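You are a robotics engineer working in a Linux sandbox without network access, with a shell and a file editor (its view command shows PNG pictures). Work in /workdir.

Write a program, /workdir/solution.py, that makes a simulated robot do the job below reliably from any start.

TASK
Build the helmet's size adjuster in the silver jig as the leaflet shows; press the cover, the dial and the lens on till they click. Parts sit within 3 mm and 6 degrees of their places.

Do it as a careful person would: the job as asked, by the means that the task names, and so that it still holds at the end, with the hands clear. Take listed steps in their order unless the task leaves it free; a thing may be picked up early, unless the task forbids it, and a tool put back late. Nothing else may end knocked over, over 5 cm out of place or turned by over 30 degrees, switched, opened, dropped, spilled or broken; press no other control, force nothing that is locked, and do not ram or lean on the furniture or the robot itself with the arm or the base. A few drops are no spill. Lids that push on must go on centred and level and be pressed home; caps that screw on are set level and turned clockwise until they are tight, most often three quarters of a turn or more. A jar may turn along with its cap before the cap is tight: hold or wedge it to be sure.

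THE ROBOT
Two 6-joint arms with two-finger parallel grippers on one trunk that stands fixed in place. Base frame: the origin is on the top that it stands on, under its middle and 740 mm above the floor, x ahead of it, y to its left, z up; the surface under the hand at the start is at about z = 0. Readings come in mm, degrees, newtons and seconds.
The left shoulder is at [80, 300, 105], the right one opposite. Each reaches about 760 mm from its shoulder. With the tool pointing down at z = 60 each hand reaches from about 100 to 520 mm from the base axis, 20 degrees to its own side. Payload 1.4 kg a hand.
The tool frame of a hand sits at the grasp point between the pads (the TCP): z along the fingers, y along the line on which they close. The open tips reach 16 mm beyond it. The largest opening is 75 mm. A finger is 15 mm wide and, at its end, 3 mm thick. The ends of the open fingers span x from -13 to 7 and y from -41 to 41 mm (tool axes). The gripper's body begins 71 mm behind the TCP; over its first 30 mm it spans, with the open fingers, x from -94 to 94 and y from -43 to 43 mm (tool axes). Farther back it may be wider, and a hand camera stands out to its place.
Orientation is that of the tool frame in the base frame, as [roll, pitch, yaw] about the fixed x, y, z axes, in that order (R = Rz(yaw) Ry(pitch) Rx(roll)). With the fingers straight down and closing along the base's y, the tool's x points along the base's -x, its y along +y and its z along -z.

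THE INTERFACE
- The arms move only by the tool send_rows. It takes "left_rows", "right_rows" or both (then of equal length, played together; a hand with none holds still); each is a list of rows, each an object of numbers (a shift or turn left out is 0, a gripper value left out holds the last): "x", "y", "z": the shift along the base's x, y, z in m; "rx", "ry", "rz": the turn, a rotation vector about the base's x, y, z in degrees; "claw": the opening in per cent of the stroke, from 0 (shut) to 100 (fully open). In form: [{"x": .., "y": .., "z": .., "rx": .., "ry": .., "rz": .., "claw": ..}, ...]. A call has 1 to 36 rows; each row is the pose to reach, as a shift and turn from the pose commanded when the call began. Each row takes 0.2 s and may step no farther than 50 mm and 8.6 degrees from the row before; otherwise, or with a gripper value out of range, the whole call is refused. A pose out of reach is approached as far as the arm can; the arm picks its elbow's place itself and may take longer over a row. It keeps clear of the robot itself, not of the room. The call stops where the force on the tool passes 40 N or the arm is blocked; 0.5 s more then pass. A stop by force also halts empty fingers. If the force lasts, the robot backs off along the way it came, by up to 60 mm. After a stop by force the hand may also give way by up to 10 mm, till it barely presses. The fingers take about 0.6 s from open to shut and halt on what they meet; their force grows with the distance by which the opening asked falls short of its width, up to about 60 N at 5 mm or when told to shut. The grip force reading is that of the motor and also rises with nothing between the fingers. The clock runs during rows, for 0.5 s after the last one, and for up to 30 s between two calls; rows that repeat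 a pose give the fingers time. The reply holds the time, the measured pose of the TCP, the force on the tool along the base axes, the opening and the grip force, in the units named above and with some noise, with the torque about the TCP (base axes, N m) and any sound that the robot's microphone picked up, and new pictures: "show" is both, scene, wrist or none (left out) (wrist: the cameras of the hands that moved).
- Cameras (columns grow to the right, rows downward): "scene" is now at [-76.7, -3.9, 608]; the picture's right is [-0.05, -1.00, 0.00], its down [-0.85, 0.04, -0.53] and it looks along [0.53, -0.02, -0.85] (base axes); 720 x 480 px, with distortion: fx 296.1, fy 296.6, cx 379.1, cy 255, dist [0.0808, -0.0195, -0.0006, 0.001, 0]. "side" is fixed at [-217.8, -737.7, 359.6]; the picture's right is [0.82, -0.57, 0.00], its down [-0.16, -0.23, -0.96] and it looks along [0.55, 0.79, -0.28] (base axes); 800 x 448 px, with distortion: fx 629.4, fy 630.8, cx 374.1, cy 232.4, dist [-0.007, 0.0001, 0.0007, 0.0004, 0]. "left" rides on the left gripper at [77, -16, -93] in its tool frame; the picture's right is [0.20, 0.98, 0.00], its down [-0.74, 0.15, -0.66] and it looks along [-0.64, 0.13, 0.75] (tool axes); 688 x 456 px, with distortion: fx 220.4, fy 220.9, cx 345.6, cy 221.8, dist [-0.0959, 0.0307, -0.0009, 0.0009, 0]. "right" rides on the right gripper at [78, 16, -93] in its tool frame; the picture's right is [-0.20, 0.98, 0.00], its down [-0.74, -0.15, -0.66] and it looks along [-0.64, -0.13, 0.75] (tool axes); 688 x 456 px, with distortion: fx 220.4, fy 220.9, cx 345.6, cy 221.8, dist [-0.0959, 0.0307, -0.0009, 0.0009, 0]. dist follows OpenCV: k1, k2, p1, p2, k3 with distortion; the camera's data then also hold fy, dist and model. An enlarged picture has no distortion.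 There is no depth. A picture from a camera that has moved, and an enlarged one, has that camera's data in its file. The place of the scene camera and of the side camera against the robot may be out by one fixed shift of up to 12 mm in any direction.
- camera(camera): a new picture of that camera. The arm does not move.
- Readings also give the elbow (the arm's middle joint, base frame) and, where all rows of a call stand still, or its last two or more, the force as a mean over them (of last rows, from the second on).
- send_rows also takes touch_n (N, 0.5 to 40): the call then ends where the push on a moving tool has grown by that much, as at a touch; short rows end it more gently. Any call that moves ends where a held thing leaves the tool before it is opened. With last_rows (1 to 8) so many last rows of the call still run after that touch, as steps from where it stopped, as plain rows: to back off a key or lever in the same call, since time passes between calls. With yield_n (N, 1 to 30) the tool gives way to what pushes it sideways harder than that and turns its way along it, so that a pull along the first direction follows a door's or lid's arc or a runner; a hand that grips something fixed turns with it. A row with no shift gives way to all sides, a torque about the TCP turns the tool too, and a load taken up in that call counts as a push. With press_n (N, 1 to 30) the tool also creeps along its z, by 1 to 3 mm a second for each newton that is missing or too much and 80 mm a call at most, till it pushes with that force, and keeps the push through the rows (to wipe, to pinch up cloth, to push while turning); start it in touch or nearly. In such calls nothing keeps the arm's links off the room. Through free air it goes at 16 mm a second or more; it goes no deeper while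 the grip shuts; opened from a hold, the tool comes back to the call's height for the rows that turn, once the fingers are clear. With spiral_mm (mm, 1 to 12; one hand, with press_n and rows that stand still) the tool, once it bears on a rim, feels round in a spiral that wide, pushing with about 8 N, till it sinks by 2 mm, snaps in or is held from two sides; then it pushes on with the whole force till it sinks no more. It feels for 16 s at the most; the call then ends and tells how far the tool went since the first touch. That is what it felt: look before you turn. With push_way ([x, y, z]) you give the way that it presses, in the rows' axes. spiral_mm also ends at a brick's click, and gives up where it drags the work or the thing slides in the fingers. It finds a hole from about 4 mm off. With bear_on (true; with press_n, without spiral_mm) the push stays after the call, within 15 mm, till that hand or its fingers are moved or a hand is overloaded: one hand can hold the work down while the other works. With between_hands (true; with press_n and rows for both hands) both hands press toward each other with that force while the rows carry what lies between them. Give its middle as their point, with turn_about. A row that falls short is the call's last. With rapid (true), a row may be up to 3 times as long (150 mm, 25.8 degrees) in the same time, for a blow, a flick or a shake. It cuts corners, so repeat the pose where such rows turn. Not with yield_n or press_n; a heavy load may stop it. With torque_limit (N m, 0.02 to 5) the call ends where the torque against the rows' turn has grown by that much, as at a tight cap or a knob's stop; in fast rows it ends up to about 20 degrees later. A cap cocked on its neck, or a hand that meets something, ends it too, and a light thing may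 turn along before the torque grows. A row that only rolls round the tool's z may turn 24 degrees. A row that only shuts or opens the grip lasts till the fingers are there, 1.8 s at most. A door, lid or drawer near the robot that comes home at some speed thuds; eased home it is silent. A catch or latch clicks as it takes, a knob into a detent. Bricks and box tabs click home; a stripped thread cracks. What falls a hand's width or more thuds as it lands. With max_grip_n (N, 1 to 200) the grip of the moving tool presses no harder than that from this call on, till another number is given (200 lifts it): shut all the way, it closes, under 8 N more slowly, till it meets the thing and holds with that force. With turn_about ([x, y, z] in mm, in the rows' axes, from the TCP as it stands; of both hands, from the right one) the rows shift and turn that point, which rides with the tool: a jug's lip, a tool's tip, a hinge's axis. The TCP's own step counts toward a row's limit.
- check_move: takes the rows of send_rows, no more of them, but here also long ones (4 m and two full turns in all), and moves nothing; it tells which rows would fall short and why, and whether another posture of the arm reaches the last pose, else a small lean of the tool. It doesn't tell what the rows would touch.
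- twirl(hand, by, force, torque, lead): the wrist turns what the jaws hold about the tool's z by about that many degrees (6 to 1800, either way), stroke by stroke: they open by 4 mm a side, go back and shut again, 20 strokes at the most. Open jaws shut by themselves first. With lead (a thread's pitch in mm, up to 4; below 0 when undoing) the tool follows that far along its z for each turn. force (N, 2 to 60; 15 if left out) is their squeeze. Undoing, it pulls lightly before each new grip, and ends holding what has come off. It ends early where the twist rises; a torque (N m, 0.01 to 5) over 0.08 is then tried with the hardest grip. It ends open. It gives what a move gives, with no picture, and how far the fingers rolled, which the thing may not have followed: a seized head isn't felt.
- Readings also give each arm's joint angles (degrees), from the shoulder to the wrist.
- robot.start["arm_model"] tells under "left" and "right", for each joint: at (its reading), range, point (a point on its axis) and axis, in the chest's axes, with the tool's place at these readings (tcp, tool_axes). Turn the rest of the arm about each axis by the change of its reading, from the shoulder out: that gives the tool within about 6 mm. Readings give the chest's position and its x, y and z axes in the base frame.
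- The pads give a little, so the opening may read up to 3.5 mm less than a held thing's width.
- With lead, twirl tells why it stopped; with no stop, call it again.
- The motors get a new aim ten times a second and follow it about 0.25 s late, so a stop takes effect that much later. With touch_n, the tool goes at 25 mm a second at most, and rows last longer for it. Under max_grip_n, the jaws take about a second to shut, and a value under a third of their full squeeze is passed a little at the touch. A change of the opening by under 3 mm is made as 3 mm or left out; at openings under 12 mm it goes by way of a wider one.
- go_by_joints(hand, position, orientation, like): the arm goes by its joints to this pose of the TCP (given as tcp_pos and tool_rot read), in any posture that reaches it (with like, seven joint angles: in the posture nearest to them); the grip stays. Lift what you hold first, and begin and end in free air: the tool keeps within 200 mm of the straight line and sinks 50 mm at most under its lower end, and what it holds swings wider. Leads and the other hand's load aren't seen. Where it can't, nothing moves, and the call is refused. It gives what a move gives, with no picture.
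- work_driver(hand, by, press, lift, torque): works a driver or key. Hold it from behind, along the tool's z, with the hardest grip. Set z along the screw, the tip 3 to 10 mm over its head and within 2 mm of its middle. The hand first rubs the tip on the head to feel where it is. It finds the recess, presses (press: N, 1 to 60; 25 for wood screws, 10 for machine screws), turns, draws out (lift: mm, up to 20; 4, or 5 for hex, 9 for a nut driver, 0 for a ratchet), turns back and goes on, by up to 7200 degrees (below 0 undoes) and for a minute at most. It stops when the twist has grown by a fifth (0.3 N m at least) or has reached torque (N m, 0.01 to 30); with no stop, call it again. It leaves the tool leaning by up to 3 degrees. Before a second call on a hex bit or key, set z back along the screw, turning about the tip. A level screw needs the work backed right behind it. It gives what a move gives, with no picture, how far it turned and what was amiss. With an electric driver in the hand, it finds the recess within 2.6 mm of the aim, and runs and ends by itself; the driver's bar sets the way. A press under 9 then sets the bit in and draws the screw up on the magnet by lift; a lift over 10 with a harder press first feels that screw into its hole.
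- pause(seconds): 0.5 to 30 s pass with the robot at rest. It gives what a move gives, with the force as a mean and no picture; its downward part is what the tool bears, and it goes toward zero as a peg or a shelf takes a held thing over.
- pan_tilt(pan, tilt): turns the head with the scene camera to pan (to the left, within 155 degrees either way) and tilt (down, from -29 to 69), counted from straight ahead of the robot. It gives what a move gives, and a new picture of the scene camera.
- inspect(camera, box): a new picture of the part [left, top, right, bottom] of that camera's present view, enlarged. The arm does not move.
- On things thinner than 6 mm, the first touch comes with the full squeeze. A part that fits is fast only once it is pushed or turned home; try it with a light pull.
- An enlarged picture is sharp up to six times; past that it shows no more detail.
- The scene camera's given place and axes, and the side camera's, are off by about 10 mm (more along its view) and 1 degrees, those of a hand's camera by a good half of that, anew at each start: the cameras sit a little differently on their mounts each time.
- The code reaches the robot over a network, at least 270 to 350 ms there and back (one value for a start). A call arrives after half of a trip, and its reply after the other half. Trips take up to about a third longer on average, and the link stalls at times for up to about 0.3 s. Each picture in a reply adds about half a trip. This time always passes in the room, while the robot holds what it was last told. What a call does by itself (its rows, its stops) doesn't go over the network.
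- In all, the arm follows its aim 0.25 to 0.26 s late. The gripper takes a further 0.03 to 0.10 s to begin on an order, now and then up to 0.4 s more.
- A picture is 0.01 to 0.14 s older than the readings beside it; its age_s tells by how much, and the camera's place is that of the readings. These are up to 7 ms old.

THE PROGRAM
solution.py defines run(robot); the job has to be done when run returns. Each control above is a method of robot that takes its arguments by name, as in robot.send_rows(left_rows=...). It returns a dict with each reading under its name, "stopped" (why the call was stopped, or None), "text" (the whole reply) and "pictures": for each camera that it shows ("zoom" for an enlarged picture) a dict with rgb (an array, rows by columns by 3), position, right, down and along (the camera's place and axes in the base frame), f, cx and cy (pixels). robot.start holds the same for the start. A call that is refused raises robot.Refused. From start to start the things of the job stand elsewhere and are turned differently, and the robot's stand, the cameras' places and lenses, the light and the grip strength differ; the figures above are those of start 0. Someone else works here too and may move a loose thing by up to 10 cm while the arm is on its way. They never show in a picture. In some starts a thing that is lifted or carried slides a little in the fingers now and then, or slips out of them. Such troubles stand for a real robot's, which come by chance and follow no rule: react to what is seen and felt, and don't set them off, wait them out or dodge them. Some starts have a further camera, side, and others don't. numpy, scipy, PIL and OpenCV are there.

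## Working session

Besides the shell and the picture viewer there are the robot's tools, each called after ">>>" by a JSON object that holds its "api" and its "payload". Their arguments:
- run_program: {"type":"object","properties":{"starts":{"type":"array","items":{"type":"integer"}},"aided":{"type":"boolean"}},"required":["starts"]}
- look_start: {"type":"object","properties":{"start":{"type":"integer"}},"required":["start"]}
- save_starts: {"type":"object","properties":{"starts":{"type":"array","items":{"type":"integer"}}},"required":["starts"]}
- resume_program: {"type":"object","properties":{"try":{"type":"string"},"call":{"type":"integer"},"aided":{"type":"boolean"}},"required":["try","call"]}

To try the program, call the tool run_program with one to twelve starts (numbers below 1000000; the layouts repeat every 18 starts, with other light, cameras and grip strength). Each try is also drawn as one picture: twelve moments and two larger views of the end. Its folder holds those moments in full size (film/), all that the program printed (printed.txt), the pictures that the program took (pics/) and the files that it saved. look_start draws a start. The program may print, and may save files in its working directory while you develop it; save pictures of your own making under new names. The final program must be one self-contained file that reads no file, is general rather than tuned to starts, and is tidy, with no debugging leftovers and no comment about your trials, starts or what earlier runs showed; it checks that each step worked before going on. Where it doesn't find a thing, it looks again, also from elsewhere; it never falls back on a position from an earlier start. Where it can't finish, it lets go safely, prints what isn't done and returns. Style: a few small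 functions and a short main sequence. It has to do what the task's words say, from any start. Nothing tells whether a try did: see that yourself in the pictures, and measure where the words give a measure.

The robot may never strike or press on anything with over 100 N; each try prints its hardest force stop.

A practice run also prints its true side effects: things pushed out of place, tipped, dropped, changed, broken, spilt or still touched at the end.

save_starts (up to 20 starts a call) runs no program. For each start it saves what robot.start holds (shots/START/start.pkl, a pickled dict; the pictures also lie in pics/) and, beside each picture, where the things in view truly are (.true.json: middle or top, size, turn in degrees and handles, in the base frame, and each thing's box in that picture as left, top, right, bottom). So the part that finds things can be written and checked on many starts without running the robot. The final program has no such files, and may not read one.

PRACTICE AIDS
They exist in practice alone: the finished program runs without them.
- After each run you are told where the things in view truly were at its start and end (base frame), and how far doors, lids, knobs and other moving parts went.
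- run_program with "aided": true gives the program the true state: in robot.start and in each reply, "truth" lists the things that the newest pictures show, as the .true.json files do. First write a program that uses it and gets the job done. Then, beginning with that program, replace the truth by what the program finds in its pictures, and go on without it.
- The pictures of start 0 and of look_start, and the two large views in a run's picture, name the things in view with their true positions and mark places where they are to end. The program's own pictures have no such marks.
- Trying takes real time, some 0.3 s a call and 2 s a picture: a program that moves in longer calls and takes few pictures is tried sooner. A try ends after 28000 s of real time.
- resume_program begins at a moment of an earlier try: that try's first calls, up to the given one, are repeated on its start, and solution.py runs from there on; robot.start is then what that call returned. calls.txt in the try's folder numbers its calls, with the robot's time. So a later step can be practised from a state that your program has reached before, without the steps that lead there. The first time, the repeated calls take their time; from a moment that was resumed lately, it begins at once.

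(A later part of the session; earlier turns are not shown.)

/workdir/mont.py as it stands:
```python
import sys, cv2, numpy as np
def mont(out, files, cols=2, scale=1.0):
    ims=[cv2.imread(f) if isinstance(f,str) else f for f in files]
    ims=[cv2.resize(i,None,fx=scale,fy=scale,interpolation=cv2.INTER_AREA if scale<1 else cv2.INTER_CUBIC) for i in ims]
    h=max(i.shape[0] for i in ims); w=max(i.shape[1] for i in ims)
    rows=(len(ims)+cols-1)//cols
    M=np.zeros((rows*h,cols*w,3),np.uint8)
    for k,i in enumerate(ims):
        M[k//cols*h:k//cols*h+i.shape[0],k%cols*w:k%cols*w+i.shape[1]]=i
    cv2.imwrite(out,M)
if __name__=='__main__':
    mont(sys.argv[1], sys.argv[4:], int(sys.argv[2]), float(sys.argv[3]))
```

```bash
cd /workdir && cat src/g_job.py
```

```text
# ---------------------------------------------------------------- keeping track of the bench

PARKED = (120, 280, 180)  # swing outward, radius and height of the wrist
ASIDE = PARKED, (0, 380, 175)
SWEEP = [(x, y, 0) for x in (50, 220, 400) for y in (-480, -290, -100, 100, 290, 480) if (x, abs(y)) != (50, 290)]
CONFIRMED = 0.47  # a thing counts as seen where this share of its edges shows


@dataclass
class Held:
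    arm: Arm
    part: Part
    hold: np.ndarray    # the part's pose in the tool frame
    share: float = 1.0  # the share of its edges that showed there

    def pose(self):
        return self.arm.pose() @ self.hold

    def tool_for(self, T, height=0.0):
        return raised(T @ inv(self.hold), height)


class Bench:
    """The robot, and what it knows of the things before it."""

    def __init__(self, robot):
        self.arms = [Arm(robot, side) for side in ("left", "right")]
        self.scene, self.scene_error = Camera(robot, "scene"), np.eye(4)
        self.stand, self.leaflet, self.jig, *self.trays = fixtures()
        self.parts = parts()
        self.things = [self.stand, self.leaflet, self.jig, *self.trays, *self.parts]
        self.planner = Planner(self.arms, self.things)
        self.held = None
        robot.pan_tilt(pan=0, tilt=60)

    def loose(self):
        return [part for part in self.parts if not part.fitted]

    def screens(self, but=None):
        """The parts on and over the jig, as what may hide something there."""
        placed = [(part, self.held.pose() if self.held and self.held.part is part else part.pose)
                  for part in self.parts if part is not but and part.pose is not None]
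        return [(part.detail, T, -0.2 if but and part.fitted else 0.7) for part, T in placed
                if self.jig.distance(T[:3, 3]) < 90]

    def go(self, arm, goal, opening=None):
        load = (self.held.part, self.held.hold) if self.held and self.held.arm is arm else ()
        arm.follow(self.planner.route(arm, goal, *load), opening)
        log_arm(arm, "go room %.0f" % self.planner.route_room, gap(goal, arm.pose()))  #DEV

    def park(self, arm, place=PARKED):
        goal = arm.tool([place[0] * arm.sign, *place[1:], 0, 0, 0])
        if norm(gap(arm.pose(), goal)) > 40:
            self.go(arm, goal)

    def overview(self):
        """A picture of the whole bench, tied to the base frame by the arms' base plates."""
        view = self.scene.panorama()
        T, share = locate(self.stand.shape, view, np.eye(4), 50, (12, 12, 15, 0.7, 0.7, 1), 2)
        log("  stand %.2f" % share, gap(np.eye(4), T))  #DEV
        if share > 0.65:
            self.scene_error = T
        view.T = inv(self.scene_error) @ view.T
        return view

    def search(self, view):
        """Look in a view for all that hasn't been seen clearly; the plain grey parts come last."""
        search = Search(view, [(self.stand.shape, np.eye(4), -20)] + [(arm.bulk(), np.eye(4), 0) for arm in self.arms])
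        loose, supports = sorted(self.loose(), key=lambda part: part.colour is None), []
        for thing in [thing for thing in self.things if thing not in loose] + loose:
            if thing.clarity < 1:
                clarity, T = search.find(thing, supports if thing in loose else [])
                if T is not None and clarity > thing.clarity:
                    thing.clarity, thing.pose = clarity, T
            if thing.clarity > 0:
                search.claim(thing)
                if thing is self.leaflet:
                    search.masks.append((thing.shape, thing.pose, 0))
                elif thing not in loose or thing.edge and thing.colour:
                    supports.append(thing)
        log_search(self, view)  #DEV

    def survey(self, wanted):
        """Find the loose things anew, with the arms in one place after the other till the wanted ones are clear."""
        for thing in self.leaflet, *self.loose():
            thing.clarity = 0.0
        for place in ASIDE:
            for arm in self.arms:
                self.park(arm, place)
            self.search(self.overview())
            if all(thing.clarity >= 1 for thing in wanted):
                break
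        if self.jig.pose is None:
            raise Trouble("the jig isn't to be seen")
        self.jig.pose = upright((*self.jig.pose[:2, 3], 0), yaw_of(self.jig.pose) % 180 - 180)
        bands = [part for part in self.loose() if part.rests is PROPPED and part.clarity >= 1]
        poses = sorted((band.pose for band in bands), key=lambda T: norm(gap(T, self.jig.pose)[:2]))
        for band, T in zip(bands, poses):
            band.pose = T

    def search_below(self, arm, place):
        """A search in the hand camera's view of a place, and the things that are known to lie there."""
        view = arm.look(around(place, 130))
        masks = [(self.stand.shape, np.eye(4), -20), (self.leaflet.shape, self.leaflet.pose, 0), *view.screens]
        search, known = Search(view, [mask for mask in masks if mask[1] is not None]), []
        for thing in self.jig, *self.trays, *self.parts:
            if thing.clarity >= 1 and norm(thing.pose[:3, 3] - place) < 330:
                T, share = locate(thing.shape, view, thing.pose, 18, (8, 8, 3, 1.5, 1.5, 3))
                known.append(replace(thing, pose=T if share > 0.4 else thing.pose))
                search.claim(known[-1])
        return search, known

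    def scout(self, part):
        """Look for a part with the hands' cameras: first where it seemed to be, then all over the bench."""
        guess = (self.jig.pose if part.pose is None else part.pose)[:3, 3] * (1, 1, 0)
        part.clarity = 0.0
        for place in sorted([guess, *np.array(SWEEP, float)], key=lambda place: norm(place - guess)):
            arm = min(self.arms, key=lambda arm: norm(arm.shoulder - place))
            self.employ(arm)
            for lookout in itertools.islice(self.planner.lookouts(arm, place), 1):
                self.go(arm, lookout, 75)
                search, known = self.search_below(arm, place)
                clarity, T = search.find(part, known)
                log_scout(search.view, part, known, clarity, T)  #DEV
                if clarity > 0.6:
                    part.pose = T
                if (clarity > 0.6 or place is guess and part.pose is not None) and sight_part(arm, part, least=0.55):
                    part.clarity = max(1, clarity)
                    return
        raise Trouble(f"the {part.name} isn't to be seen")

    def sight_jig(self, arm, rough=False):
        """Correct the arm by where its camera shows the jig."""
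        jig = self.jig
        view = arm.look(jig.extent(jig.pose, 15 if rough else 0), self.screens())
        seen, share = (jig.pose, 0) if rough else locate(jig.shape, view, jig.pose, 8, (3, 3, 1.5, 0.7, 0.7, 1), 1)
        if share < 0.6:
            wider = locate(jig.shape, view, jig.pose, 35, (10, 10, 5, 2, 2, 4), 10)
            seen, share = max((seen, share), wider, key=SECOND)
        log_fit("jig", view, jig.shape, jig.pose, seen, share)  #DEV
        if share < CONFIRMED:
            raise Trouble("the jig doesn't look as it should")
        arm.correct(seen, jig.pose)

    def looks_at_jig(self, arm):
        """Take the empty hand to one place after the other from which its camera sees the jig."""
        for lookout in itertools.islice(self.planner.lookouts(arm, self.jig.pose[:3, 3]), 3):
            self.go(arm, lookout, 75)
            yield

    def employ(self, arm):
        """Get the other arm out of the way, and let this one take its bearings if it has none."""
        self.park(next(other for other in self.arms if other is not arm))
        if arm.oriented:
            return
        for _ in self.looks_at_jig(arm):
            with contextlib.suppress(Trouble):
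                arm.calibrate()
                self.sight_jig(arm, rough=True)
                arm.oriented = True
                log("  error", arm.side, arm.error)  #DEV
                return
        raise Trouble(f"the {arm.side} arm can't take its bearings")


# ---------------------------------------------------------------- picking up and setting down

def gripping(arm, part):
    return -5 < arm.opening() - part.grip[2] < 3


def sight_part(arm, part, rough=True, least=CONFIRMED):
    """Measure with the hand's camera where a part lies. Returns whether enough of its edges showed."""
    view = arm.look(part.extent(part.pose, 22 if rough else 5))
    if rough:
        roll, pitch = np.minimum(12, 400 / np.abs(part.shape.points).max(axis=0)[1::-1])
        leans = [rot("x", a) for a in (0, roll, -roll)] + [rot("y", a) for a in (pitch, -pitch)]
        if part.rests is PROPPED or toppled(part.pose):
            leans += [R @ rot("z" if part.rests is PROPPED else "x", 180) for R in leans]
        seen, share = locate(part.detail, view, part.pose, 25, (10, 10, 7, 3, 3, 4), 12 if part.round else 6, leans)
    else:
        seen, share = locate(part.detail, view, part.pose, 4, (2, 2, 1, 1.5, 1.5, 2))
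    log_fit(part.name + (" rough" if rough else " fine"), view, part.detail, part.pose, seen, share)  #DEV
    if share < least:
        part.misses.append(part.pose[:3, 3])
    else:
        part.pose = seen
    return share >= least


def sight_held(held, view):
    """Measure how a part sits in the fingers; if it doesn't show as well as before, it may have slid."""
    shape, expected = held.part.detail, held.pose()
    seen, share = fit(shape, [view], expected, (0.7, 0.7, 0.5, 1, 1, 1), (3, 2, 1.5, 1, 1))
    if share < 0.9 * held.share:
        leans = [rot(held.hold[1, :3], angle) for angle in (0, 5, -5, 11, -11, 18, -18)]
        seen, share = max((seen, share), locate(shape, view, expected, 8, [2] * 6, 0, leans), key=SECOND)
    log_fit(held.part.name + " held", view, shape, expected, seen, share)  #DEV
    if share < CONFIRMED or not gripping(held.arm, held.part):
        raise Trouble(f"the {held.part.name} isn't held as it should be")
    held.hold, held.share = inv(held.arm.pose()) @ seen, share


def approach(bench, part):
    """Bring an open hand just over a part. Returns the arm, and the grasp."""
    clear = part.shape.corners()[:, 2].max() - part.grip[1] + 3
    for _ in range(3):
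        arm, grasp, _ = bench.planner.pick(part, bench.jig.pose)
        log_plan(bench, part, arm, grasp)  #DEV
        bench.employ(arm)
        thought = part.pose
        part.attempts.append((arm, thought @ grasp))
        bench.go(arm, backed(thought @ grasp, clear + 20), part.grip[2] + GAP)
        if not sight_part(arm, part):
            break
        twist = upright((0, 0, 0), -yaw_of(inv(thought) @ part.pose) * part.round)
        T = part.pose @ twist @ grasp
        if norm(gap(thought, part.pose @ twist)) < 12 and arm.slack(T, backed(T, clear)) > 1:
            arm.settle(backed(T, clear), 1.5, 2, 1.5)
            return arm, twist @ grasp
        part.attempts.pop()
    raise Trouble(f"the {part.name} isn't where it seemed to be")


def take(bench, part):
    """Pick a part up."""
    arm, grasp = approach(bench, part)
    if not sight_part(arm, part, rough=False):
        raise Trouble(f"the {part.name} isn't where it was")
    arm.move(backed(part.pose @ grasp, 3), 0.3)
    arm.settle(part.pose @ grasp, 1.0, 0.8, 1.2, tries=5)
    held = Held(arm, part, inv(arm.pose()) @ part.pose)
    log_arm(arm, "grasp", gap(part.pose @ grasp, arm.pose()))  #DEV
    if norm(gap(part.pose @ grasp, arm.pose())[:3]) > 4:
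        raise Trouble(f"the fingers don't get round the {part.name}")
    arm.grip(0)
    log_arm(arm, "shut")  #DEV
    if not gripping(arm, part):
        raise Trouble(f"the fingers missed the {part.name}")
    bench.held = held
    arm.move(raised(arm.pose(), 28))
    sight_held(held, arm.look(part.extent(held.pose(), 6)))
    part.attempts.pop()
    return held


def let_go(bench):
    arm, part = bench.held.arm, bench.held.part
    arm.ease()
    arm.grip(max(arm.opening() + 6, part.grip[2] + GAP))
    log_arm(arm, "open")  #DEV
    bench.held = None
    arm.move(backed(arm.pose(), 32))


def set_down(bench, held):
    """Put the held part in a free place on the bench."""
    arm, goal = held.arm, bench.planner.spot(held.arm, held.part, held.hold, bench.jig.pose)
    log("  spot", goal[:3, 3], round(yaw_of(goal)), round(tilt_of(goal)))  #DEV
    bench.go(arm, held.tool_for(goal, 28))
    arm.settle(held.tool_for(goal, 7), 3, 2, 3)
    for _ in range(3):
        if arm.load() < 3:
            arm.press(3, rows=6)
            log_arm(arm, "touch", gap(goal, held.pose()))  #DEV
    held.part.pose = at_rest(held.pose())
    let_go(bench)


def free_hands(bench):
    """Put down what is held, and take the hands away from the work."""
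    held = bench.held
    if held:
        held.part.pose = at_rest(held.pose())
        held.arm.ease()
        held.arm.move(raised(held.arm.pose(), 25))
        if held.arm.opening() > 3:
            set_down(bench, held)
        bench.held = None
    for arm in bench.arms:
        if arm.pose()[2, 3] < 70:
            arm.ease()
            arm.grip(arm.opening() + 8)
            arm.move(backed(arm.pose(), 32))


# ---------------------------------------------------------------- building

PROBES = [rot("z", a) @ (r, 0, 0) for r, angles in ((0, (0, 0)), (1.2, (0, 120, 240, 60, 180, 300)),
                                                     (2.2, (30, 150, 270, 90, 210, 330))) for a in angles]


def sight_seated(bench, part, view, reach):
    """Where a part in the jig shows if it sits at the height that is expected, and the share of its edges that show."""
    view.screens += bench.screens(but=part)
    doubt = 0.7, 0.7, 0.1, 0.1, 0.1, 3 if part.round else 1
    seen, share = locate(part.detail, view, part.pose, reach, doubt, 12 * part.round)
    log_fit(part.name + " seated", view, part.detail, part.pose, seen, share)  #DEV
    return upright((*seen[:2, 3], part.pose[2, 3]), yaw_of(seen)), share


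def align(bench, held, goal, height):
    """Bring the held part to this height over its seat, looking at the jig, at the part and at what it goes onto,
    till the looks tell nothing new. Returns the seat."""
    arm, part = held.arm, held.part
    base = next((other for other in bench.parts if other.name == part.onto), None)
    for _ in range(3):
        arm.settle(held.tool_for(goal, height), 1.2, 1.5, 1.0, tries=4)
        before = held.pose()
        bench.sight_jig(arm)
        view = arm.look(np.r_[part.extent(held.pose(), 6), part.extent(raised(goal, -8), 6)])
        sight_held(held, view)
        if arm.slack(held.tool_for(goal), held.tool_for(goal, height)) < 1 or lean_of(inv(held.hold)) > 24:
            raise Trouble(f"the {part.name} has turned in the fingers")
        if base:
            T, share = sight_seated(bench, base, view, 1)
            if share > CONFIRMED and norm(gap(bench.jig.pose, T)[:2]) < 2:
                base.pose = T
            goal = moved(goal, gap(goal, base.pose)[:3] * (1, 1, 0))
        if norm(gap(before, held.pose())) < 2:
            break
    return goal


def lower(held, goal):
    """Lower the held part till it bears on something; twist a round one that catches. Returns whether it went in."""
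    arm, part = held.arm, held.part

    def home():
        miss = gap(goal, held.pose())
        return miss[2] < (3.5 if part.push else 2.5) and norm(miss[:2]) < 4.5

    arm.settle(held.tool_for(goal, part.entry + 3), 0.5, 1.2, 0.4, tries=5)
    log_arm(arm, "ready", gap(goal, held.pose()))  #DEV
    for height in np.linspace(part.entry + 3, 0, math.ceil(part.entry / 6 + 1.5))[1:]:
        if arm.load() < 4:
            arm.move(held.tool_for(goal, height), 0.15)
            log_arm(arm, "down %.0f" % height, gap(goal, held.pose()))  #DEV
    arm.press(6)
    log_arm(arm, "press", gap(goal, held.pose()))  #DEV
    if part.round and not home():
        arm.wring(held.pose()[:3, 3], 6)
        log_arm(arm, "wring", gap(goal, held.pose()))  #DEV
    return home()


def insert(bench, held, goal):
    """Put the held part into its seat and let go of it. If it catches, lift it and try a little to the side."""
    arm, part = held.arm, held.part
    top = max(apply(thing.pose, thing.shape.corners())[:, 2].max() for thing in bench.things
              if thing is bench.jig or thing in bench.parts and thing.fitted)
    hover = max(part.entry + 16, top - goal[2, 3] + 10)
    bench.go(arm, held.tool_for(goal, hover))
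    goal = align(bench, held, goal, hover)
    for offset in PROBES:
        log("  probe", offset)  #DEV
        goal = align(bench, held, goal, part.entry + 4)
        if lower(held, moved(goal, offset)):
            part.pose = goal
            return let_go(bench)
        arm.ease()
        arm.move(raised(arm.pose(), 5))
    raise Trouble(f"the {part.name} won't go in")


def sits_right(bench, arm, part):
    """Look whether a part sits in its seat; one that sits too high or askew seems to lie to the side."""
    goal = part.pose
    part.pose = raised(goal, 1.2 * bool(part.push and not arm.clicked))
    bench.sight_jig(arm)
    T, share = sight_seated(bench, part, arm.look(part.extent(part.pose, 10)), 5 if part.round else 18)
    miss = gap(part.pose, T)
    right = share > CONFIRMED and norm(miss[:2]) < 2.4 and (part.round or abs(miss[5]) < 4)
    part.pose = upright(goal[:3, 3] + 0.7 * miss[:3], yaw_of(T)) if right else goal
    return right


def press_home(arm, part):
    """Press on the middle of a part with the fingertips till it clicks."""
    opening, level = part.push
    turns = [downward(yaw, tilt) for yaw in range(0, 360, 15) for tilt in (0, 8, 16)]
    T = min((pose(R, apply(part.pose, (0, 0, level)) - R @ FINGERTIP) for R in turns),
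            key=lambda T: strain(arm, T, raised(T, 25)) + lean_of(T) + 0.1 * norm(gap(T, arm.pose())[3:]))
    arm.follow(arm.between(arm.pose(), raised(T, 22), 0.5), opening)
    arm.settle(raised(T, 5), 0.8, 1.5, 3)
    for force, rows in (5, 6), (14, 6), (24, 8), (30, 14):
        if not arm.clicked:
            arm.press(force, rows)
            log_arm(arm, "push %d" % force, gap(T, arm.pose()))  #DEV
    for _ in range(5):
        if not arm.clicked and arm.load() < 35 and not arm.reply["stopped"]:
            arm.send([np.r_[0, 0, -2.0 * k, 0, 0, 0] for k in (1, 2, 2)])
            log_arm(arm, "more", gap(T, arm.pose()))  #DEV
    arm.ease()
    log_arm(arm, "eased", gap(T, arm.pose()))  #DEV
    arm.move(raised(arm.pose(), 25))


def finish(bench, arm, part):
    """See that a part sits in its seat, and press it till it clicks if it has to; if in doubt, look from elsewhere."""
    for _ in itertools.chain([None], bench.looks_at_jig(arm)):
        with contextlib.suppress(Trouble):
            if sits_right(bench, arm, part):
                if part.push and not arm.clicked:
                    press_home(arm, part)
                if arm.clicked or not part.push:
                    break
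        log("  DOUBT", part.name)  #DEV
    else:
        if not (part.push and arm.clicked):
            raise Trouble(f"the {part.name} doesn't sit right")
    part.fitted, part.clarity = True, math.inf


def advance(bench, part):
    """Carry a part, or one that is in its way, to its next place."""
    planner, jig = bench.planner, bench.jig.pose
    if part.clarity < 1.2 or part.missed_at(part.pose) or toppled(part.pose):
        bench.scout(part)
    blocker = (planner.in_the_way(part, part.pose, 0) or planner.in_the_way(part, raised(jig @ part.seat, -5), 5)
               or planner.pick(part, jig)[2])
    held = take(bench, blocker or part)
    cost, goal, blocker = planner.seating(held.arm, held.part, held.hold, jig)
    log("  seating %.0f" % cost, blocker and blocker.name)  #DEV
    if held.part is not part or cost == math.inf or blocker:
        return set_down(bench, held)
    held.arm.clicked = False
    insert(bench, held, goal)
    finish(bench, held.arm, part)


def fit_part(bench, part):
    troubled = False
    for _ in range(12):
        try:
            if troubled:
                free_hands(bench)
                bench.survey([part])
                troubled = False
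            snapshot(bench, part)  #DEV
            advance(bench, part)
        except Trouble as trouble:
            print(f"Trying again, as {trouble}.")
            log("TROUBLE", trouble)  #DEV
            troubled = True
        if part.fitted:
            return
    raise Trouble(f"the {part.name} could not be fitted")


def withdraw(bench):
    """Leave the hands empty and clear of the work."""
    for _ in range(3):
        with contextlib.suppress(Trouble):
            free_hands(bench)
            for arm in bench.arms:
                bench.park(arm)
            return
    print("The hands could not be taken clear.")


def run(robot):
    robot = Counted(robot)  #DEV
    if RESUME: return resume(robot)  #DEV
    bench = Bench(robot)
    try:
        bench.survey(bench.things)
        for part in bench.parts:
            log("==", part.name, "t=%.0f" % max(a.reply["clock"] for a in bench.arms))  #DEV
            fit_part(bench, part)
        print("The size adjuster is built.")
    except Trouble as trouble:
        print(f"Stopped, as {trouble}. Not fitted:", ", ".join(part.name for part in bench.loose()))
    withdraw(bench)
    log("end t=%.0f" % max(a.reply["clock"] for a in bench.arms))  #DEV
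```

```bash
cd /workdir && cat src/devlog.py build.py ed.py lg.sh && ls && cat t7.py t24.py
```

```text
# ==== DEV
import pickle, time, json, os
np.set_printoptions(precision=1, suppress=True, linewidth=200, floatmode='fixed')
COUNT = [0]
def log(*a):
    with open('log.txt', 'a') as f: print(*a, file=f)
def keep(view, tag, items, **kw):
    COUNT[0] += 1; n = COUNT[0]; os.makedirs('ov', exist_ok=True)
    rgb = np.clip(view.rgb, 0, 255).astype(np.uint8)
    flat = lambda s: s.__dict__
    pickle.dump(dict(png=cv2.imencode('.png', rgb)[1], f=view.f, cx=view.centre[0], cy=view.centre[1], T=view.T, tag=tag,
                     screens=[(flat(s), T, g) for s, T, g in view.screens], **kw), open('ov/%03d.pkl' % n, 'wb'))
    im = rgb[:, :, ::-1].copy()
    for shape, T in items:
        p, t = view.visible(shape, T)
        if len(p) == 0: continue
        best = view.match(apply(T, p), t @ T[:3, :3].T, 1.0)[3]
        for u, b in zip(view.project(apply(T, p))[0], best):
            cv2.circle(im, tuple(int(round(x)) for x in u), 1, (0, 255, 0) if b > .4 else (0, 0, 255), -1)
    cv2.putText(im, '%d %s' % (n, tag), (5, 20), 0, .6, (0, 255, 255), 2)
    cv2.imwrite('ov/%03d.jpg' % n, im)
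    return n
def log_fit(tag, view, shape, expected, seen, share):
    n = keep(view, '%s %.2f' % (tag, share), [(shape, seen)], expected=expected, seen=seen, shape=shape.__dict__)
    log('  #%d %s %.2f' % (n, tag, share), gap(expected, seen), 'at', seen[:3, 3], 'tilt %.0f' % tilt_of(seen))
def log_search(bench, view):
    n = keep(view, 'search', [(t.shape, t.pose) for t in bench.things if t.clarity > 0])
    log('  #%d search' % n, '; '.join('%s %.1f' % (t.name, t.clarity) + (' (%.0f,%.0f,%.0f t%.0f)' % (*t.pose[:3, 3], tilt_of(t.pose)) if t.clarity else '') for t in bench.things if t.clarity < 99))
def log_scout(view, part, known, clarity, T):
    n = keep(view, 'scout %s %.1f' % (part.name, clarity), [(t.shape, t.pose) for t in known] + ([] if T is None else [(part.shape, T)]))
    log('  #%d scout' % n, part.name, '%.1f' % clarity, None if T is None else (T[:3, 3], round(tilt_of(T))))
def log_plan(bench, part, arm, grasp):
    T = part.pose @ grasp
    log('  plan', part.name, arm.side, 'cost %.0f tilt %.0f lean %.0f' % (bench.planner.cost, lean_of(grasp), lean_of(T)), 'room %.1f' % bench.planner.room(arm, T, part, part.grip[2] + GAP)[0], arm.posture(T))
def log_arm(arm, tag, off=None):
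    r = arm.reply
    log('    ', tag, '' if off is None else off, 'F', r[arm.side + '_ft_force'], 'open', arm.opening(), *[l[:200] for l in r['text'].split('\n') if not l.startswith(('left', 'right', 'chest', 'head', 'clock', 'stops so'))])

RESUME = None
class Counted:
    """counts calls"""
    def __init__(s, r): s.r, s.n, s.start, s.Refused, s.last = r, 0, r.start, r.Refused, {}
    def __getattr__(s, k):
        f = getattr(s.r, k)
        def g(*a, **kw):
            out = f(*a, **kw); s.n += 1
            if k == 'send_rows':
                side = 'left' if 'left_rows' in kw else 'right'; rows = kw[side + '_rows']; r = rows[-1]
                step = np.array([1000 * r['x'], 1000 * r['y'], 1000 * r['z'], r['rx'], r['ry'], r['rz']])
                now = pose(Rotation.from_euler('xyz', out[side + '_tool_rot'], degrees=True).as_matrix(), out[side + '_tcp_pos'])
                went = gap(s.last[side], now) if side in s.last else step * 0
                s.last[side] = now
                with open('trace.txt', 'a') as t: print(s.n, side[0], len(rows), 'ask', step, 'went', went, 'at', now[:3, 3], 'F', out[side + '_ft_force'], 'M', out[side + '_wrist_torque'], 'J', out[side + '_joint angles'], 'op', out[side + '_opening'], {a: b for a, b in kw.items() if 'rows' not in a} or '', file=t)
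            extra = [l[:160] for l in out.get('text', '').split('\n') if l.startswith('heard') or 'stopped' in l and 'None' not in l]
            if out.get('stopped') or extra: log('      ! call', s.n, k, out.get('stopped'), extra)
            return out
        return g
def snapshot(bench, part):
    robot = bench.arms[0].robot
    strip = lambda r: {k: v for k, v in r.items() if k != 'pictures'}
    st = dict(things={t.name: {k: getattr(t, k) for k in ('pose', 'clarity', 'misses', 'fitted') if hasattr(t, k)} for t in bench.things},
              arms=[dict(reply=strip(a.reply), error=a.error, oriented=a.oriented, mount=a.mount) for a in bench.arms],
              bench={k: getattr(bench, k) for k in ('scene_error',)}, n=robot.n)
    os.makedirs('ov', exist_ok=True)
    if not os.path.exists('ov/start.pkl'): pickle.dump(bench.start_ if hasattr(bench, 'start_') else dict(robot.start), open('ov/start.pkl', 'wb'))
    pickle.dump(st, open('ov/state%04d.pkl' % robot.n, 'wb')); log('  snapshot call', robot.n)
def resume(robot):
    folder, n = RESUME
    st = pickle.load(open('%s/ov/state%04d.pkl' % (folder, n), 'rb'))
    robot.start = pickle.load(open(folder + '/ov/start.pkl', 'rb')); robot.n = n
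    bench = Bench(robot)
    for t in bench.things: t.__dict__.update(st['things'][t.name])
    for a, d in zip(bench.arms, st['arms']): a.__dict__.update(d)
    bench.__dict__.update(st['bench'])
    for part in bench.loose()[:STEPS]:
        log('==', part.name); fit_part(bench, part)
import glob,sys,re
dev='final' not in sys.argv
s=''.join(open(f).read() for f in sorted(glob.glob('/workdir/src/[a-g]_*.py')))
if dev: s+=open('/workdir/src/devlog.py').read()
else: s=''.join(l for l in s.splitlines(True) if not l.rstrip().endswith('#DEV'))
if 'resume' in sys.argv:
    i=sys.argv.index('resume'); s+='RESUME=(%r,%s); STEPS=%s\n'%(sorted(glob.glob('/workdir/runs/%s*'%sys.argv[i+1]))[-1],sys.argv[i+2],sys.argv[i+3])
compile(s,'solution.py','exec'); open('/workdir/solution.py','w').write(s); print(len(s.splitlines()),'lines', 'dev' if dev else 'final')
def sub(p,*pairs):
    s=open(p).read()
    for a,b in pairs:
        if isinstance(a,tuple):
            i=s.index(a[0]); j=s.index(a[1],i) if a[1] else len(s); s=s[:i]+b+s[j:]
        else:
            assert s.count(a)==1,(p,a,s.count(a)); s=s.replace(a,b)
    open(p,'w').write(s)
# lg.sh RUN from to [grep -v pattern]
cut -c1-400 runs/$1*/log.txt | sed -e 's/leaflet [^;]*; //; s/jig [^;]*; rail tray[^;]*; peg tray[^;]*; //' | sed -n "/$2/,/$3/p" | grep -vE "${4:-XXXX}" | sed -e 's/  */ /g; s/\[ /[/g' | cut -c1-${5:-150}
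an1.py
avg.py
build.py
c1.py
c2.py
c3.py
c4.py
c5.py
c6.py
c7.py
c8.py
crop.py
devv.py
ed.py
exp1.py
exp2.py
exp3.py
exp4.py
exp5.py
exp6.py
gb.py
jig2.pkl
jig3.pkl
jigposes.pkl
lg.sh
mkpano.py
mont.py
ov.py
panos
par.sh
pics
q.py
rect.py
reg0.py
runs
shots
show.py
shp0.py
solution.py
src
src_014
src_017
start0
stats.py
t1.py
t2.py
t20.py
t21.py
t22.py
t23.py
t24.py
t25.py
t26.py
t27.py
t28.py
t3.py
t4.py
t5.py
t6.py
t7.py
v
worlds
# offline planner test
from devv import *
for k in map(int,sys.argv[1:]):
    r=FakeRobot(k); r.pan_tilt=lambda **kw:None; b=Bench(r); W=pickle.load(open('worlds/%d.pkl'%k,'rb'))
    for t in b.things: t.pose=W[t.name]
    def put(arm,T):
        arm.reply=dict(arm.reply); arm.reply[arm.side+'_tcp_pos']=T[:3,3]; arm.reply[arm.side+'_tool_rot']=Rotation.from_matrix(T[:3,:3]).as_euler('xyz',degrees=True)
    for a in b.arms: put(a,a.tool([120*a.sign,280,180,0,0,0]))
    P,J=b.planner,b.jig.pose; out=[]; t0=time.time(); rooms=[]
    try:
      for part in b.parts:
        for _ in range(4):
            bl=P.in_the_way(part,part.pose,0) or P.in_the_way(part,raised(J@part.seat,-5),5) or P.pick(part,J)[2]
            m=bl or part; arm,g,_=P.pick(m,J); c=P.cost; T=m.pose@g
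            P.route(arm,backed(T,35)); rooms.append(P.route_room)
            s='%s:%s c%.0f l%.0f r%.0f'%(m.name.split()[-1][:3],arm.side[0],c,lean_of(T),P.room(arm,T,m,m.grip[2]+GAP)[0]); put(arm,raised(T,28))
            cost,goal,b2=P.seating(arm,m,inv(g),J)
            if m is not part or cost==math.inf or b2:
                goal=P.spot(arm,m,inv(g),J); P.route(arm,raised(goal@g,28),m,inv(g)); rooms.append(P.route_room)
                m.pose=at_rest(goal); out.append(s+' ->(%.0f,%.0f l%.0f)'%(*goal[:2,3],lean_of(goal@g))); put(arm,backed(goal@g,32))
            else:
                P.route(arm,raised(goal@g,30),m,inv(g)); rooms.append(P.route_room)
                m.pose=goal; m.fitted=True; out.append(s+('>l%.0f'%lean_of(goal@g) if lean_of(goal@g)>1 else '')); put(arm,backed(goal@g,32)); break
        else: out.append('FAILED')
    except Trouble as e: out.append(str(e))
    print(k,' | '.join(out),'minroom %.0f'%min(rooms),'%.0fs'%(time.time()-t0),flush=True)
from devv import *
k=int(sys.argv[1]); name=sys.argv[2]
r=FakeRobot(k); r.pan_tilt=lambda **kw:None; b=Bench(r); W=pickle.load(open('worlds/%d.pkl'%k,'rb'))
for t in b.things: t.pose=W[t.name]; print(t.name,t.pose[:3,3],round(yaw_of(t.pose)),round(tilt_of(t.pose)), t.pose[:3,2])
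P,J=b.planner,b.jig.pose
part=[p for p in b.parts if p.name==name][0]
for p in b.parts[:b.parts.index(part)]: p.pose=J@p.seat; p.fitted=True
for arm,grasp,later,bl in P.grasps(part,part.pose,J):
    rows=[]
    for turn in part.turns:
        T=part.pose@upright((0,0,0),turn)@grasp
        sl=arm.slack(T, backed(T, 40), raised(T, 22))
        rm=P.room(arm,T,part,part.grip[2]+GAP)
        if sl>-35 and rm[0]>-30: print(arm.side,turn,'tilt %.0f'%lean_of(grasp),'later %.0f'%later,'lean %.0f'%lean_of(T),'slack %.1f'%sl,arm.joints(T),'room %.1f'%rm[0],rm[1] and rm[1].name)
```

```bash
cd /workdir && ls -d */ | head -50; ls runs 2>/dev/null | tail -20; cat devv.py
```

```text
panos/
pics/
runs/
shots/
src/
src_014/
src_017/
start0/
v/
worlds/
014_start46
014_start49
014_start51
014_start52
014_start56
014_start65
015_start56
016_start12
017_start37
017_start48
017_start50
017_start52
017_start53
017_start54
017_start56
017_start57
017_start58
017_start62
017_start65
017_start83
import pickle,sys,time,inspect,glob,json,os
for _f in sorted(glob.glob('/workdir/src/[a-g]_*.py')): exec(compile(open(_f).read(),_f,'exec'))
from mont import mont
np.set_printoptions(precision=2, suppress=True, linewidth=200)
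def campose(p):
    R=np.c_[p['right'], p['down'], p['along']]
    return pose(Rotation.from_matrix(R).as_matrix(), p['position'])
def readpose(r, side):
    return pose(Rotation.from_euler("xyz", r[side + "_tool_rot"], degrees=True).as_matrix(), r[side + "_tcp_pos"])
def undist(p,f=None):
    if 'dist' not in p: return p
    K=np.array([[p['f'],0,p['cx']],[0,p['fy'],p['cy']],[0,0,1]])
    K2=K.copy(); K2[1,1]=K2[0,0]
    return dict(p,rgb=cv2.undistort(p['rgb'],K,np.array(p['dist']),None,K2))
def draw(view, items, scale=1, crop=None, gain=1, text=''):
    im=cv2.resize(np.clip(view.rgb[:,:,::-1].astype(np.float32)*gain,0,255).astype(np.uint8),None,fx=scale,fy=scale,interpolation=cv2.INTER_CUBIC)
    allp=[]
    for shape,T in items:
        p,t=view.visible(shape,T)
        if len(p)==0: continue
        px=view.project(apply(T,p))[0]
        best=view.match(apply(T,p),t@T[:3,:3].T,1.0)[3]
        allp.append(px)
        for u,b in zip(px,best):
            c=tuple(int(round(x)) for x in (u+.5)*scale-.5)
            cv2.circle(im,c,1 if scale>=1 else 0,(0,255,0) if b>.4 else (0,0,255),-1)
    if crop and allp:
        a=np.vstack(allp)*scale; lo=np.maximum(a.min(0)-crop,0).astype(int); hi=(a.max(0)+crop).astype(int)
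        im=im[lo[1]:hi[1],lo[0]:hi[0]].copy()
    if text: cv2.putText(im,text,(5,20),0,.6,(0,255,255),2)
    return im
def flat_dims(fn):
    d={}
    for k,p in inspect.signature(fn).parameters.items():
        if isinstance(p.default,tuple):
            for i,v in enumerate(p.default): d['%s.%d'%(k,i)]=v
        else: d[k]=p.default
    return d
def builder_of(fn):
    def b(d):
        kw={}
        for k,v in d.items():
            if '.' in k: kw[k.split('.')[0]]=kw.get(k.split('.')[0],())+(v,)
            else: kw[k]=v
        return fn(**kw)
    return b
def bundle(fn, free, views, poses, doubt, spreads=(3,2,1.5,1.5,1,1,1,1), pd=1.0, priors=None, d=None):
    """views[i] (a view or list) sees shape at poses[i]; refines dims."""
    builder=builder_of(fn); d=dict(flat_dims(fn),**(d or {})); d0=dict(d); poses=list(poses); priors=list(poses) if priors is None else priors; n=len(free)
    for sp in spreads:
      for it in range(2):
        s=builder(d); alt=[]
        for k in free:
            e=dict(d); e[k]+=1e-3; alt.append(builder(e))
        N=n+6*len(views); H=np.zeros((N,N)); b=np.zeros(N); sh=[]
        for j,k in enumerate(free): H[j,j]+=1/pd**2; b[j]+=(d0[k]-d[k])/pd**2
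        for i,(vs,T) in enumerate(zip(views,poses)):
          sl=slice(n+6*i,n+6*i+6); S=np.diag(1/np.square(doubt,dtype=float)); H[sl,sl]+=S; b[sl]+=S@gap(T,priors[i])
          for v in (vs if isinstance(vs,list) else [vs]):
            eye=apply(inv(T),v.T[:3,3]); P,Tn=s.outline(eye)
            keep=np.flatnonzero(v.contains(v.project(apply(T,P))[0]))
            for o,pl,g in [(s,T,-.08)]+v.screens:
                keep=keep[~o.hides(apply(inv(pl)@T,P[keep]),apply(inv(pl),v.T[:3,3]),g)]
            if len(keep)<5: sh.append(0); continue
            arms=P[keep]@T[:3,:3].T
            off,w,slope,best=v.match(arms+T[:3,3],Tn[keep]@T[:3,:3].T,sp); w=w/sp**2
            J=np.zeros((len(keep),n+6))
            for j,a in enumerate(alt):
                Q=a.outline(eye)[0]
                if Q.shape==P.shape: J[:,j]=(((Q-P)[keep]/1e-3@T[:3,:3].T)*slope).sum(1)
            J[:,n:]=np.c_[slope,np.radians(np.cross(arms,slope))]
            ix=np.r_[np.arange(n),np.arange(n+6*i,n+6*i+6)]
            H[np.ix_(ix,ix)]+=J.T@(J*w[:,None]); b[ix]+=J.T@(w*off); sh.append(best.mean())
        x=np.linalg.solve(H,b)
        for j,k in enumerate(free): d[k]+=x[j]
        poses=[moved(T,x[n+6*i:n+6*i+6]) for i,T in enumerate(poses)]
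    sd=np.sqrt(np.diag(np.linalg.inv(H)))
    print('  '.join('%s=%.2f(%.2f)'%(k,d[k],sd[j]) for j,k in enumerate(free))); print('share',np.array(sh))
    return d,poses
def load(run):
    return pickle.load(open(sorted(glob.glob('/workdir/runs/%s*'%run))[-1]+'/pics.pkl','rb'))
def view_of(p):
    v=View(p,p['T'])
    if 'tool' in p: v.screens=[(finger_shape(p['opening']),p['tool'],.7)]
    return v
def rectify(v, T, xr, yr, s, z=0, gain=1):
    K = np.array([[v.f,0,v.centre[0]],[0,v.f,v.centre[1]],[0,0,1]])
    M = (inv(v.T) @ T)[:3]
    A = np.array([[1/s,0,xr[0]],[0,-1/s,yr[1]],[0,0,z],[0,0,1]])
    im = cv2.warpPerspective(np.clip(v.rgb[:,:,::-1]*float(gain),0,255).astype(np.uint8), K@M@A, (int((xr[1]-xr[0])*s), int((yr[1]-yr[0])*s)), flags=cv2.INTER_CUBIC|cv2.WARP_INVERSE_MAP)
    for x in range(int(xr[0]//10*10), int(xr[1])+1, 10):
        u=int((x-xr[0])*s); cv2.putText(im,str(x),(u-8,12),0,.35,(0,255,255),1)
        for y in range(int(yr[0]//10*10), int(yr[1])+1, 10):
            cv2.circle(im,(u,int((yr[1]-y)*s)),1,(0,0,255),-1)
    for y in range(int(yr[0]//10*10), int(yr[1])+1, 10):
        cv2.putText(im,str(y),(2,int((yr[1]-y)*s)+4),0,.35,(0,255,255),1)
    return im
JIGXY={0:(340,-40),1:(340,10),12:(340,10),15:(340,10),2:(340,60),3:(340,60),5:(340,60),7:(340,60),4:(240,10),10:(240,10),6:(290,110),8:(340,-40),9:(340,-40),17:(340,-40),11:(290,-90),13:(240,-90),14:(340,-140),16:(290,10)}
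NAMES={'adjuster housing':'housing','toothed band':'band','pinion':'pinion','ratchet ring':'ring','brass spacer':'spacer','lamp board':'board','adjuster cover':'cover','ribbed dial':'dial','lamp lens':'lens','leaflet':'leaflet'}
def truths(start):
    things={}
    for cam in ('scene','left','right','side'):
        f='/workdir/shots/%d/pics/000_%s.true.json'%(start%18,cam)
        if os.path.exists(f):
            for t in json.load(open(f))['things']: things[(t['name'],tuple(t['centre']))]=dict(t,name=NAMES[t['name']])
    return list(things.values())
def pano(k,tag='p'):
    p=pickle.load(open('/workdir/panos/%d%s.pkl'%(k,tag),'rb')); p['rgb']=p['rgb'].astype(np.float32)
    return View(p,p['T'])
def tpano(k,tag='p'):
    v=pano(k,tag); v.T=pickle.load(open('/workdir/panos/true.pkl','rb'))[k]; return v

class FakeRobot:
    def __init__(s,k): s.start=pickle.load(open('/workdir/shots/%d/start.pkl'%k,'rb'))
def fakearm(k,side,tag='p'):
    a=Arm(FakeRobot(k),side)
    if tag=='p':
        T=a.tool([110*a.sign,280,200,0,0,0]); a.reply=dict(a.reply); a.reply[side+'_tcp_pos']=T[:3,3]; a.reply[side+'_tool_rot']=Rotation.from_matrix(T[:3,:3]).as_euler('xyz',degrees=True)
    return a
def log_search(*a): pass
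log=log_fit=log_arm=log_plan=log_search
def ovview(run,n):
    d=pickle.load(open('%s/ov/%03d.pkl'%(sorted(glob.glob('/workdir/runs/%s*'%run))[-1],n),'rb'))
    def shp(x):
        s=Shape(); s.__dict__.update(x); return s
    v=View(dict(rgb=cv2.imdecode(d['png'],1),f=d['f'],cx=d['cx'],cy=d['cy']),d['T'],[(shp(s),T,g) for s,T,g in d['screens']])
    if 'shape' in d: d['shape']=shp(d['shape'])
    return v,d
def ovstate(run,n=None):
    folder=sorted(glob.glob('/workdir/runs/%s*'%run))[-1]
    f=sorted(glob.glob(folder+'/ov/state*.pkl'))[-1] if n is None else '%s/ov/state%04d.pkl'%(folder,n)
    st=pickle.load(open(f,'rb')); r=FakeRobot(0); r.start=pickle.load(open(folder+'/ov/start.pkl','rb')); r.pan_tilt=lambda **k:None
    b=Bench(r)
    for t in b.things: t.__dict__.update(st['things'][t.name])
    for a,d in zip(b.arms,st['arms']): a.__dict__.update(d)
    b.__dict__.update(st['bench'])
    return b
```

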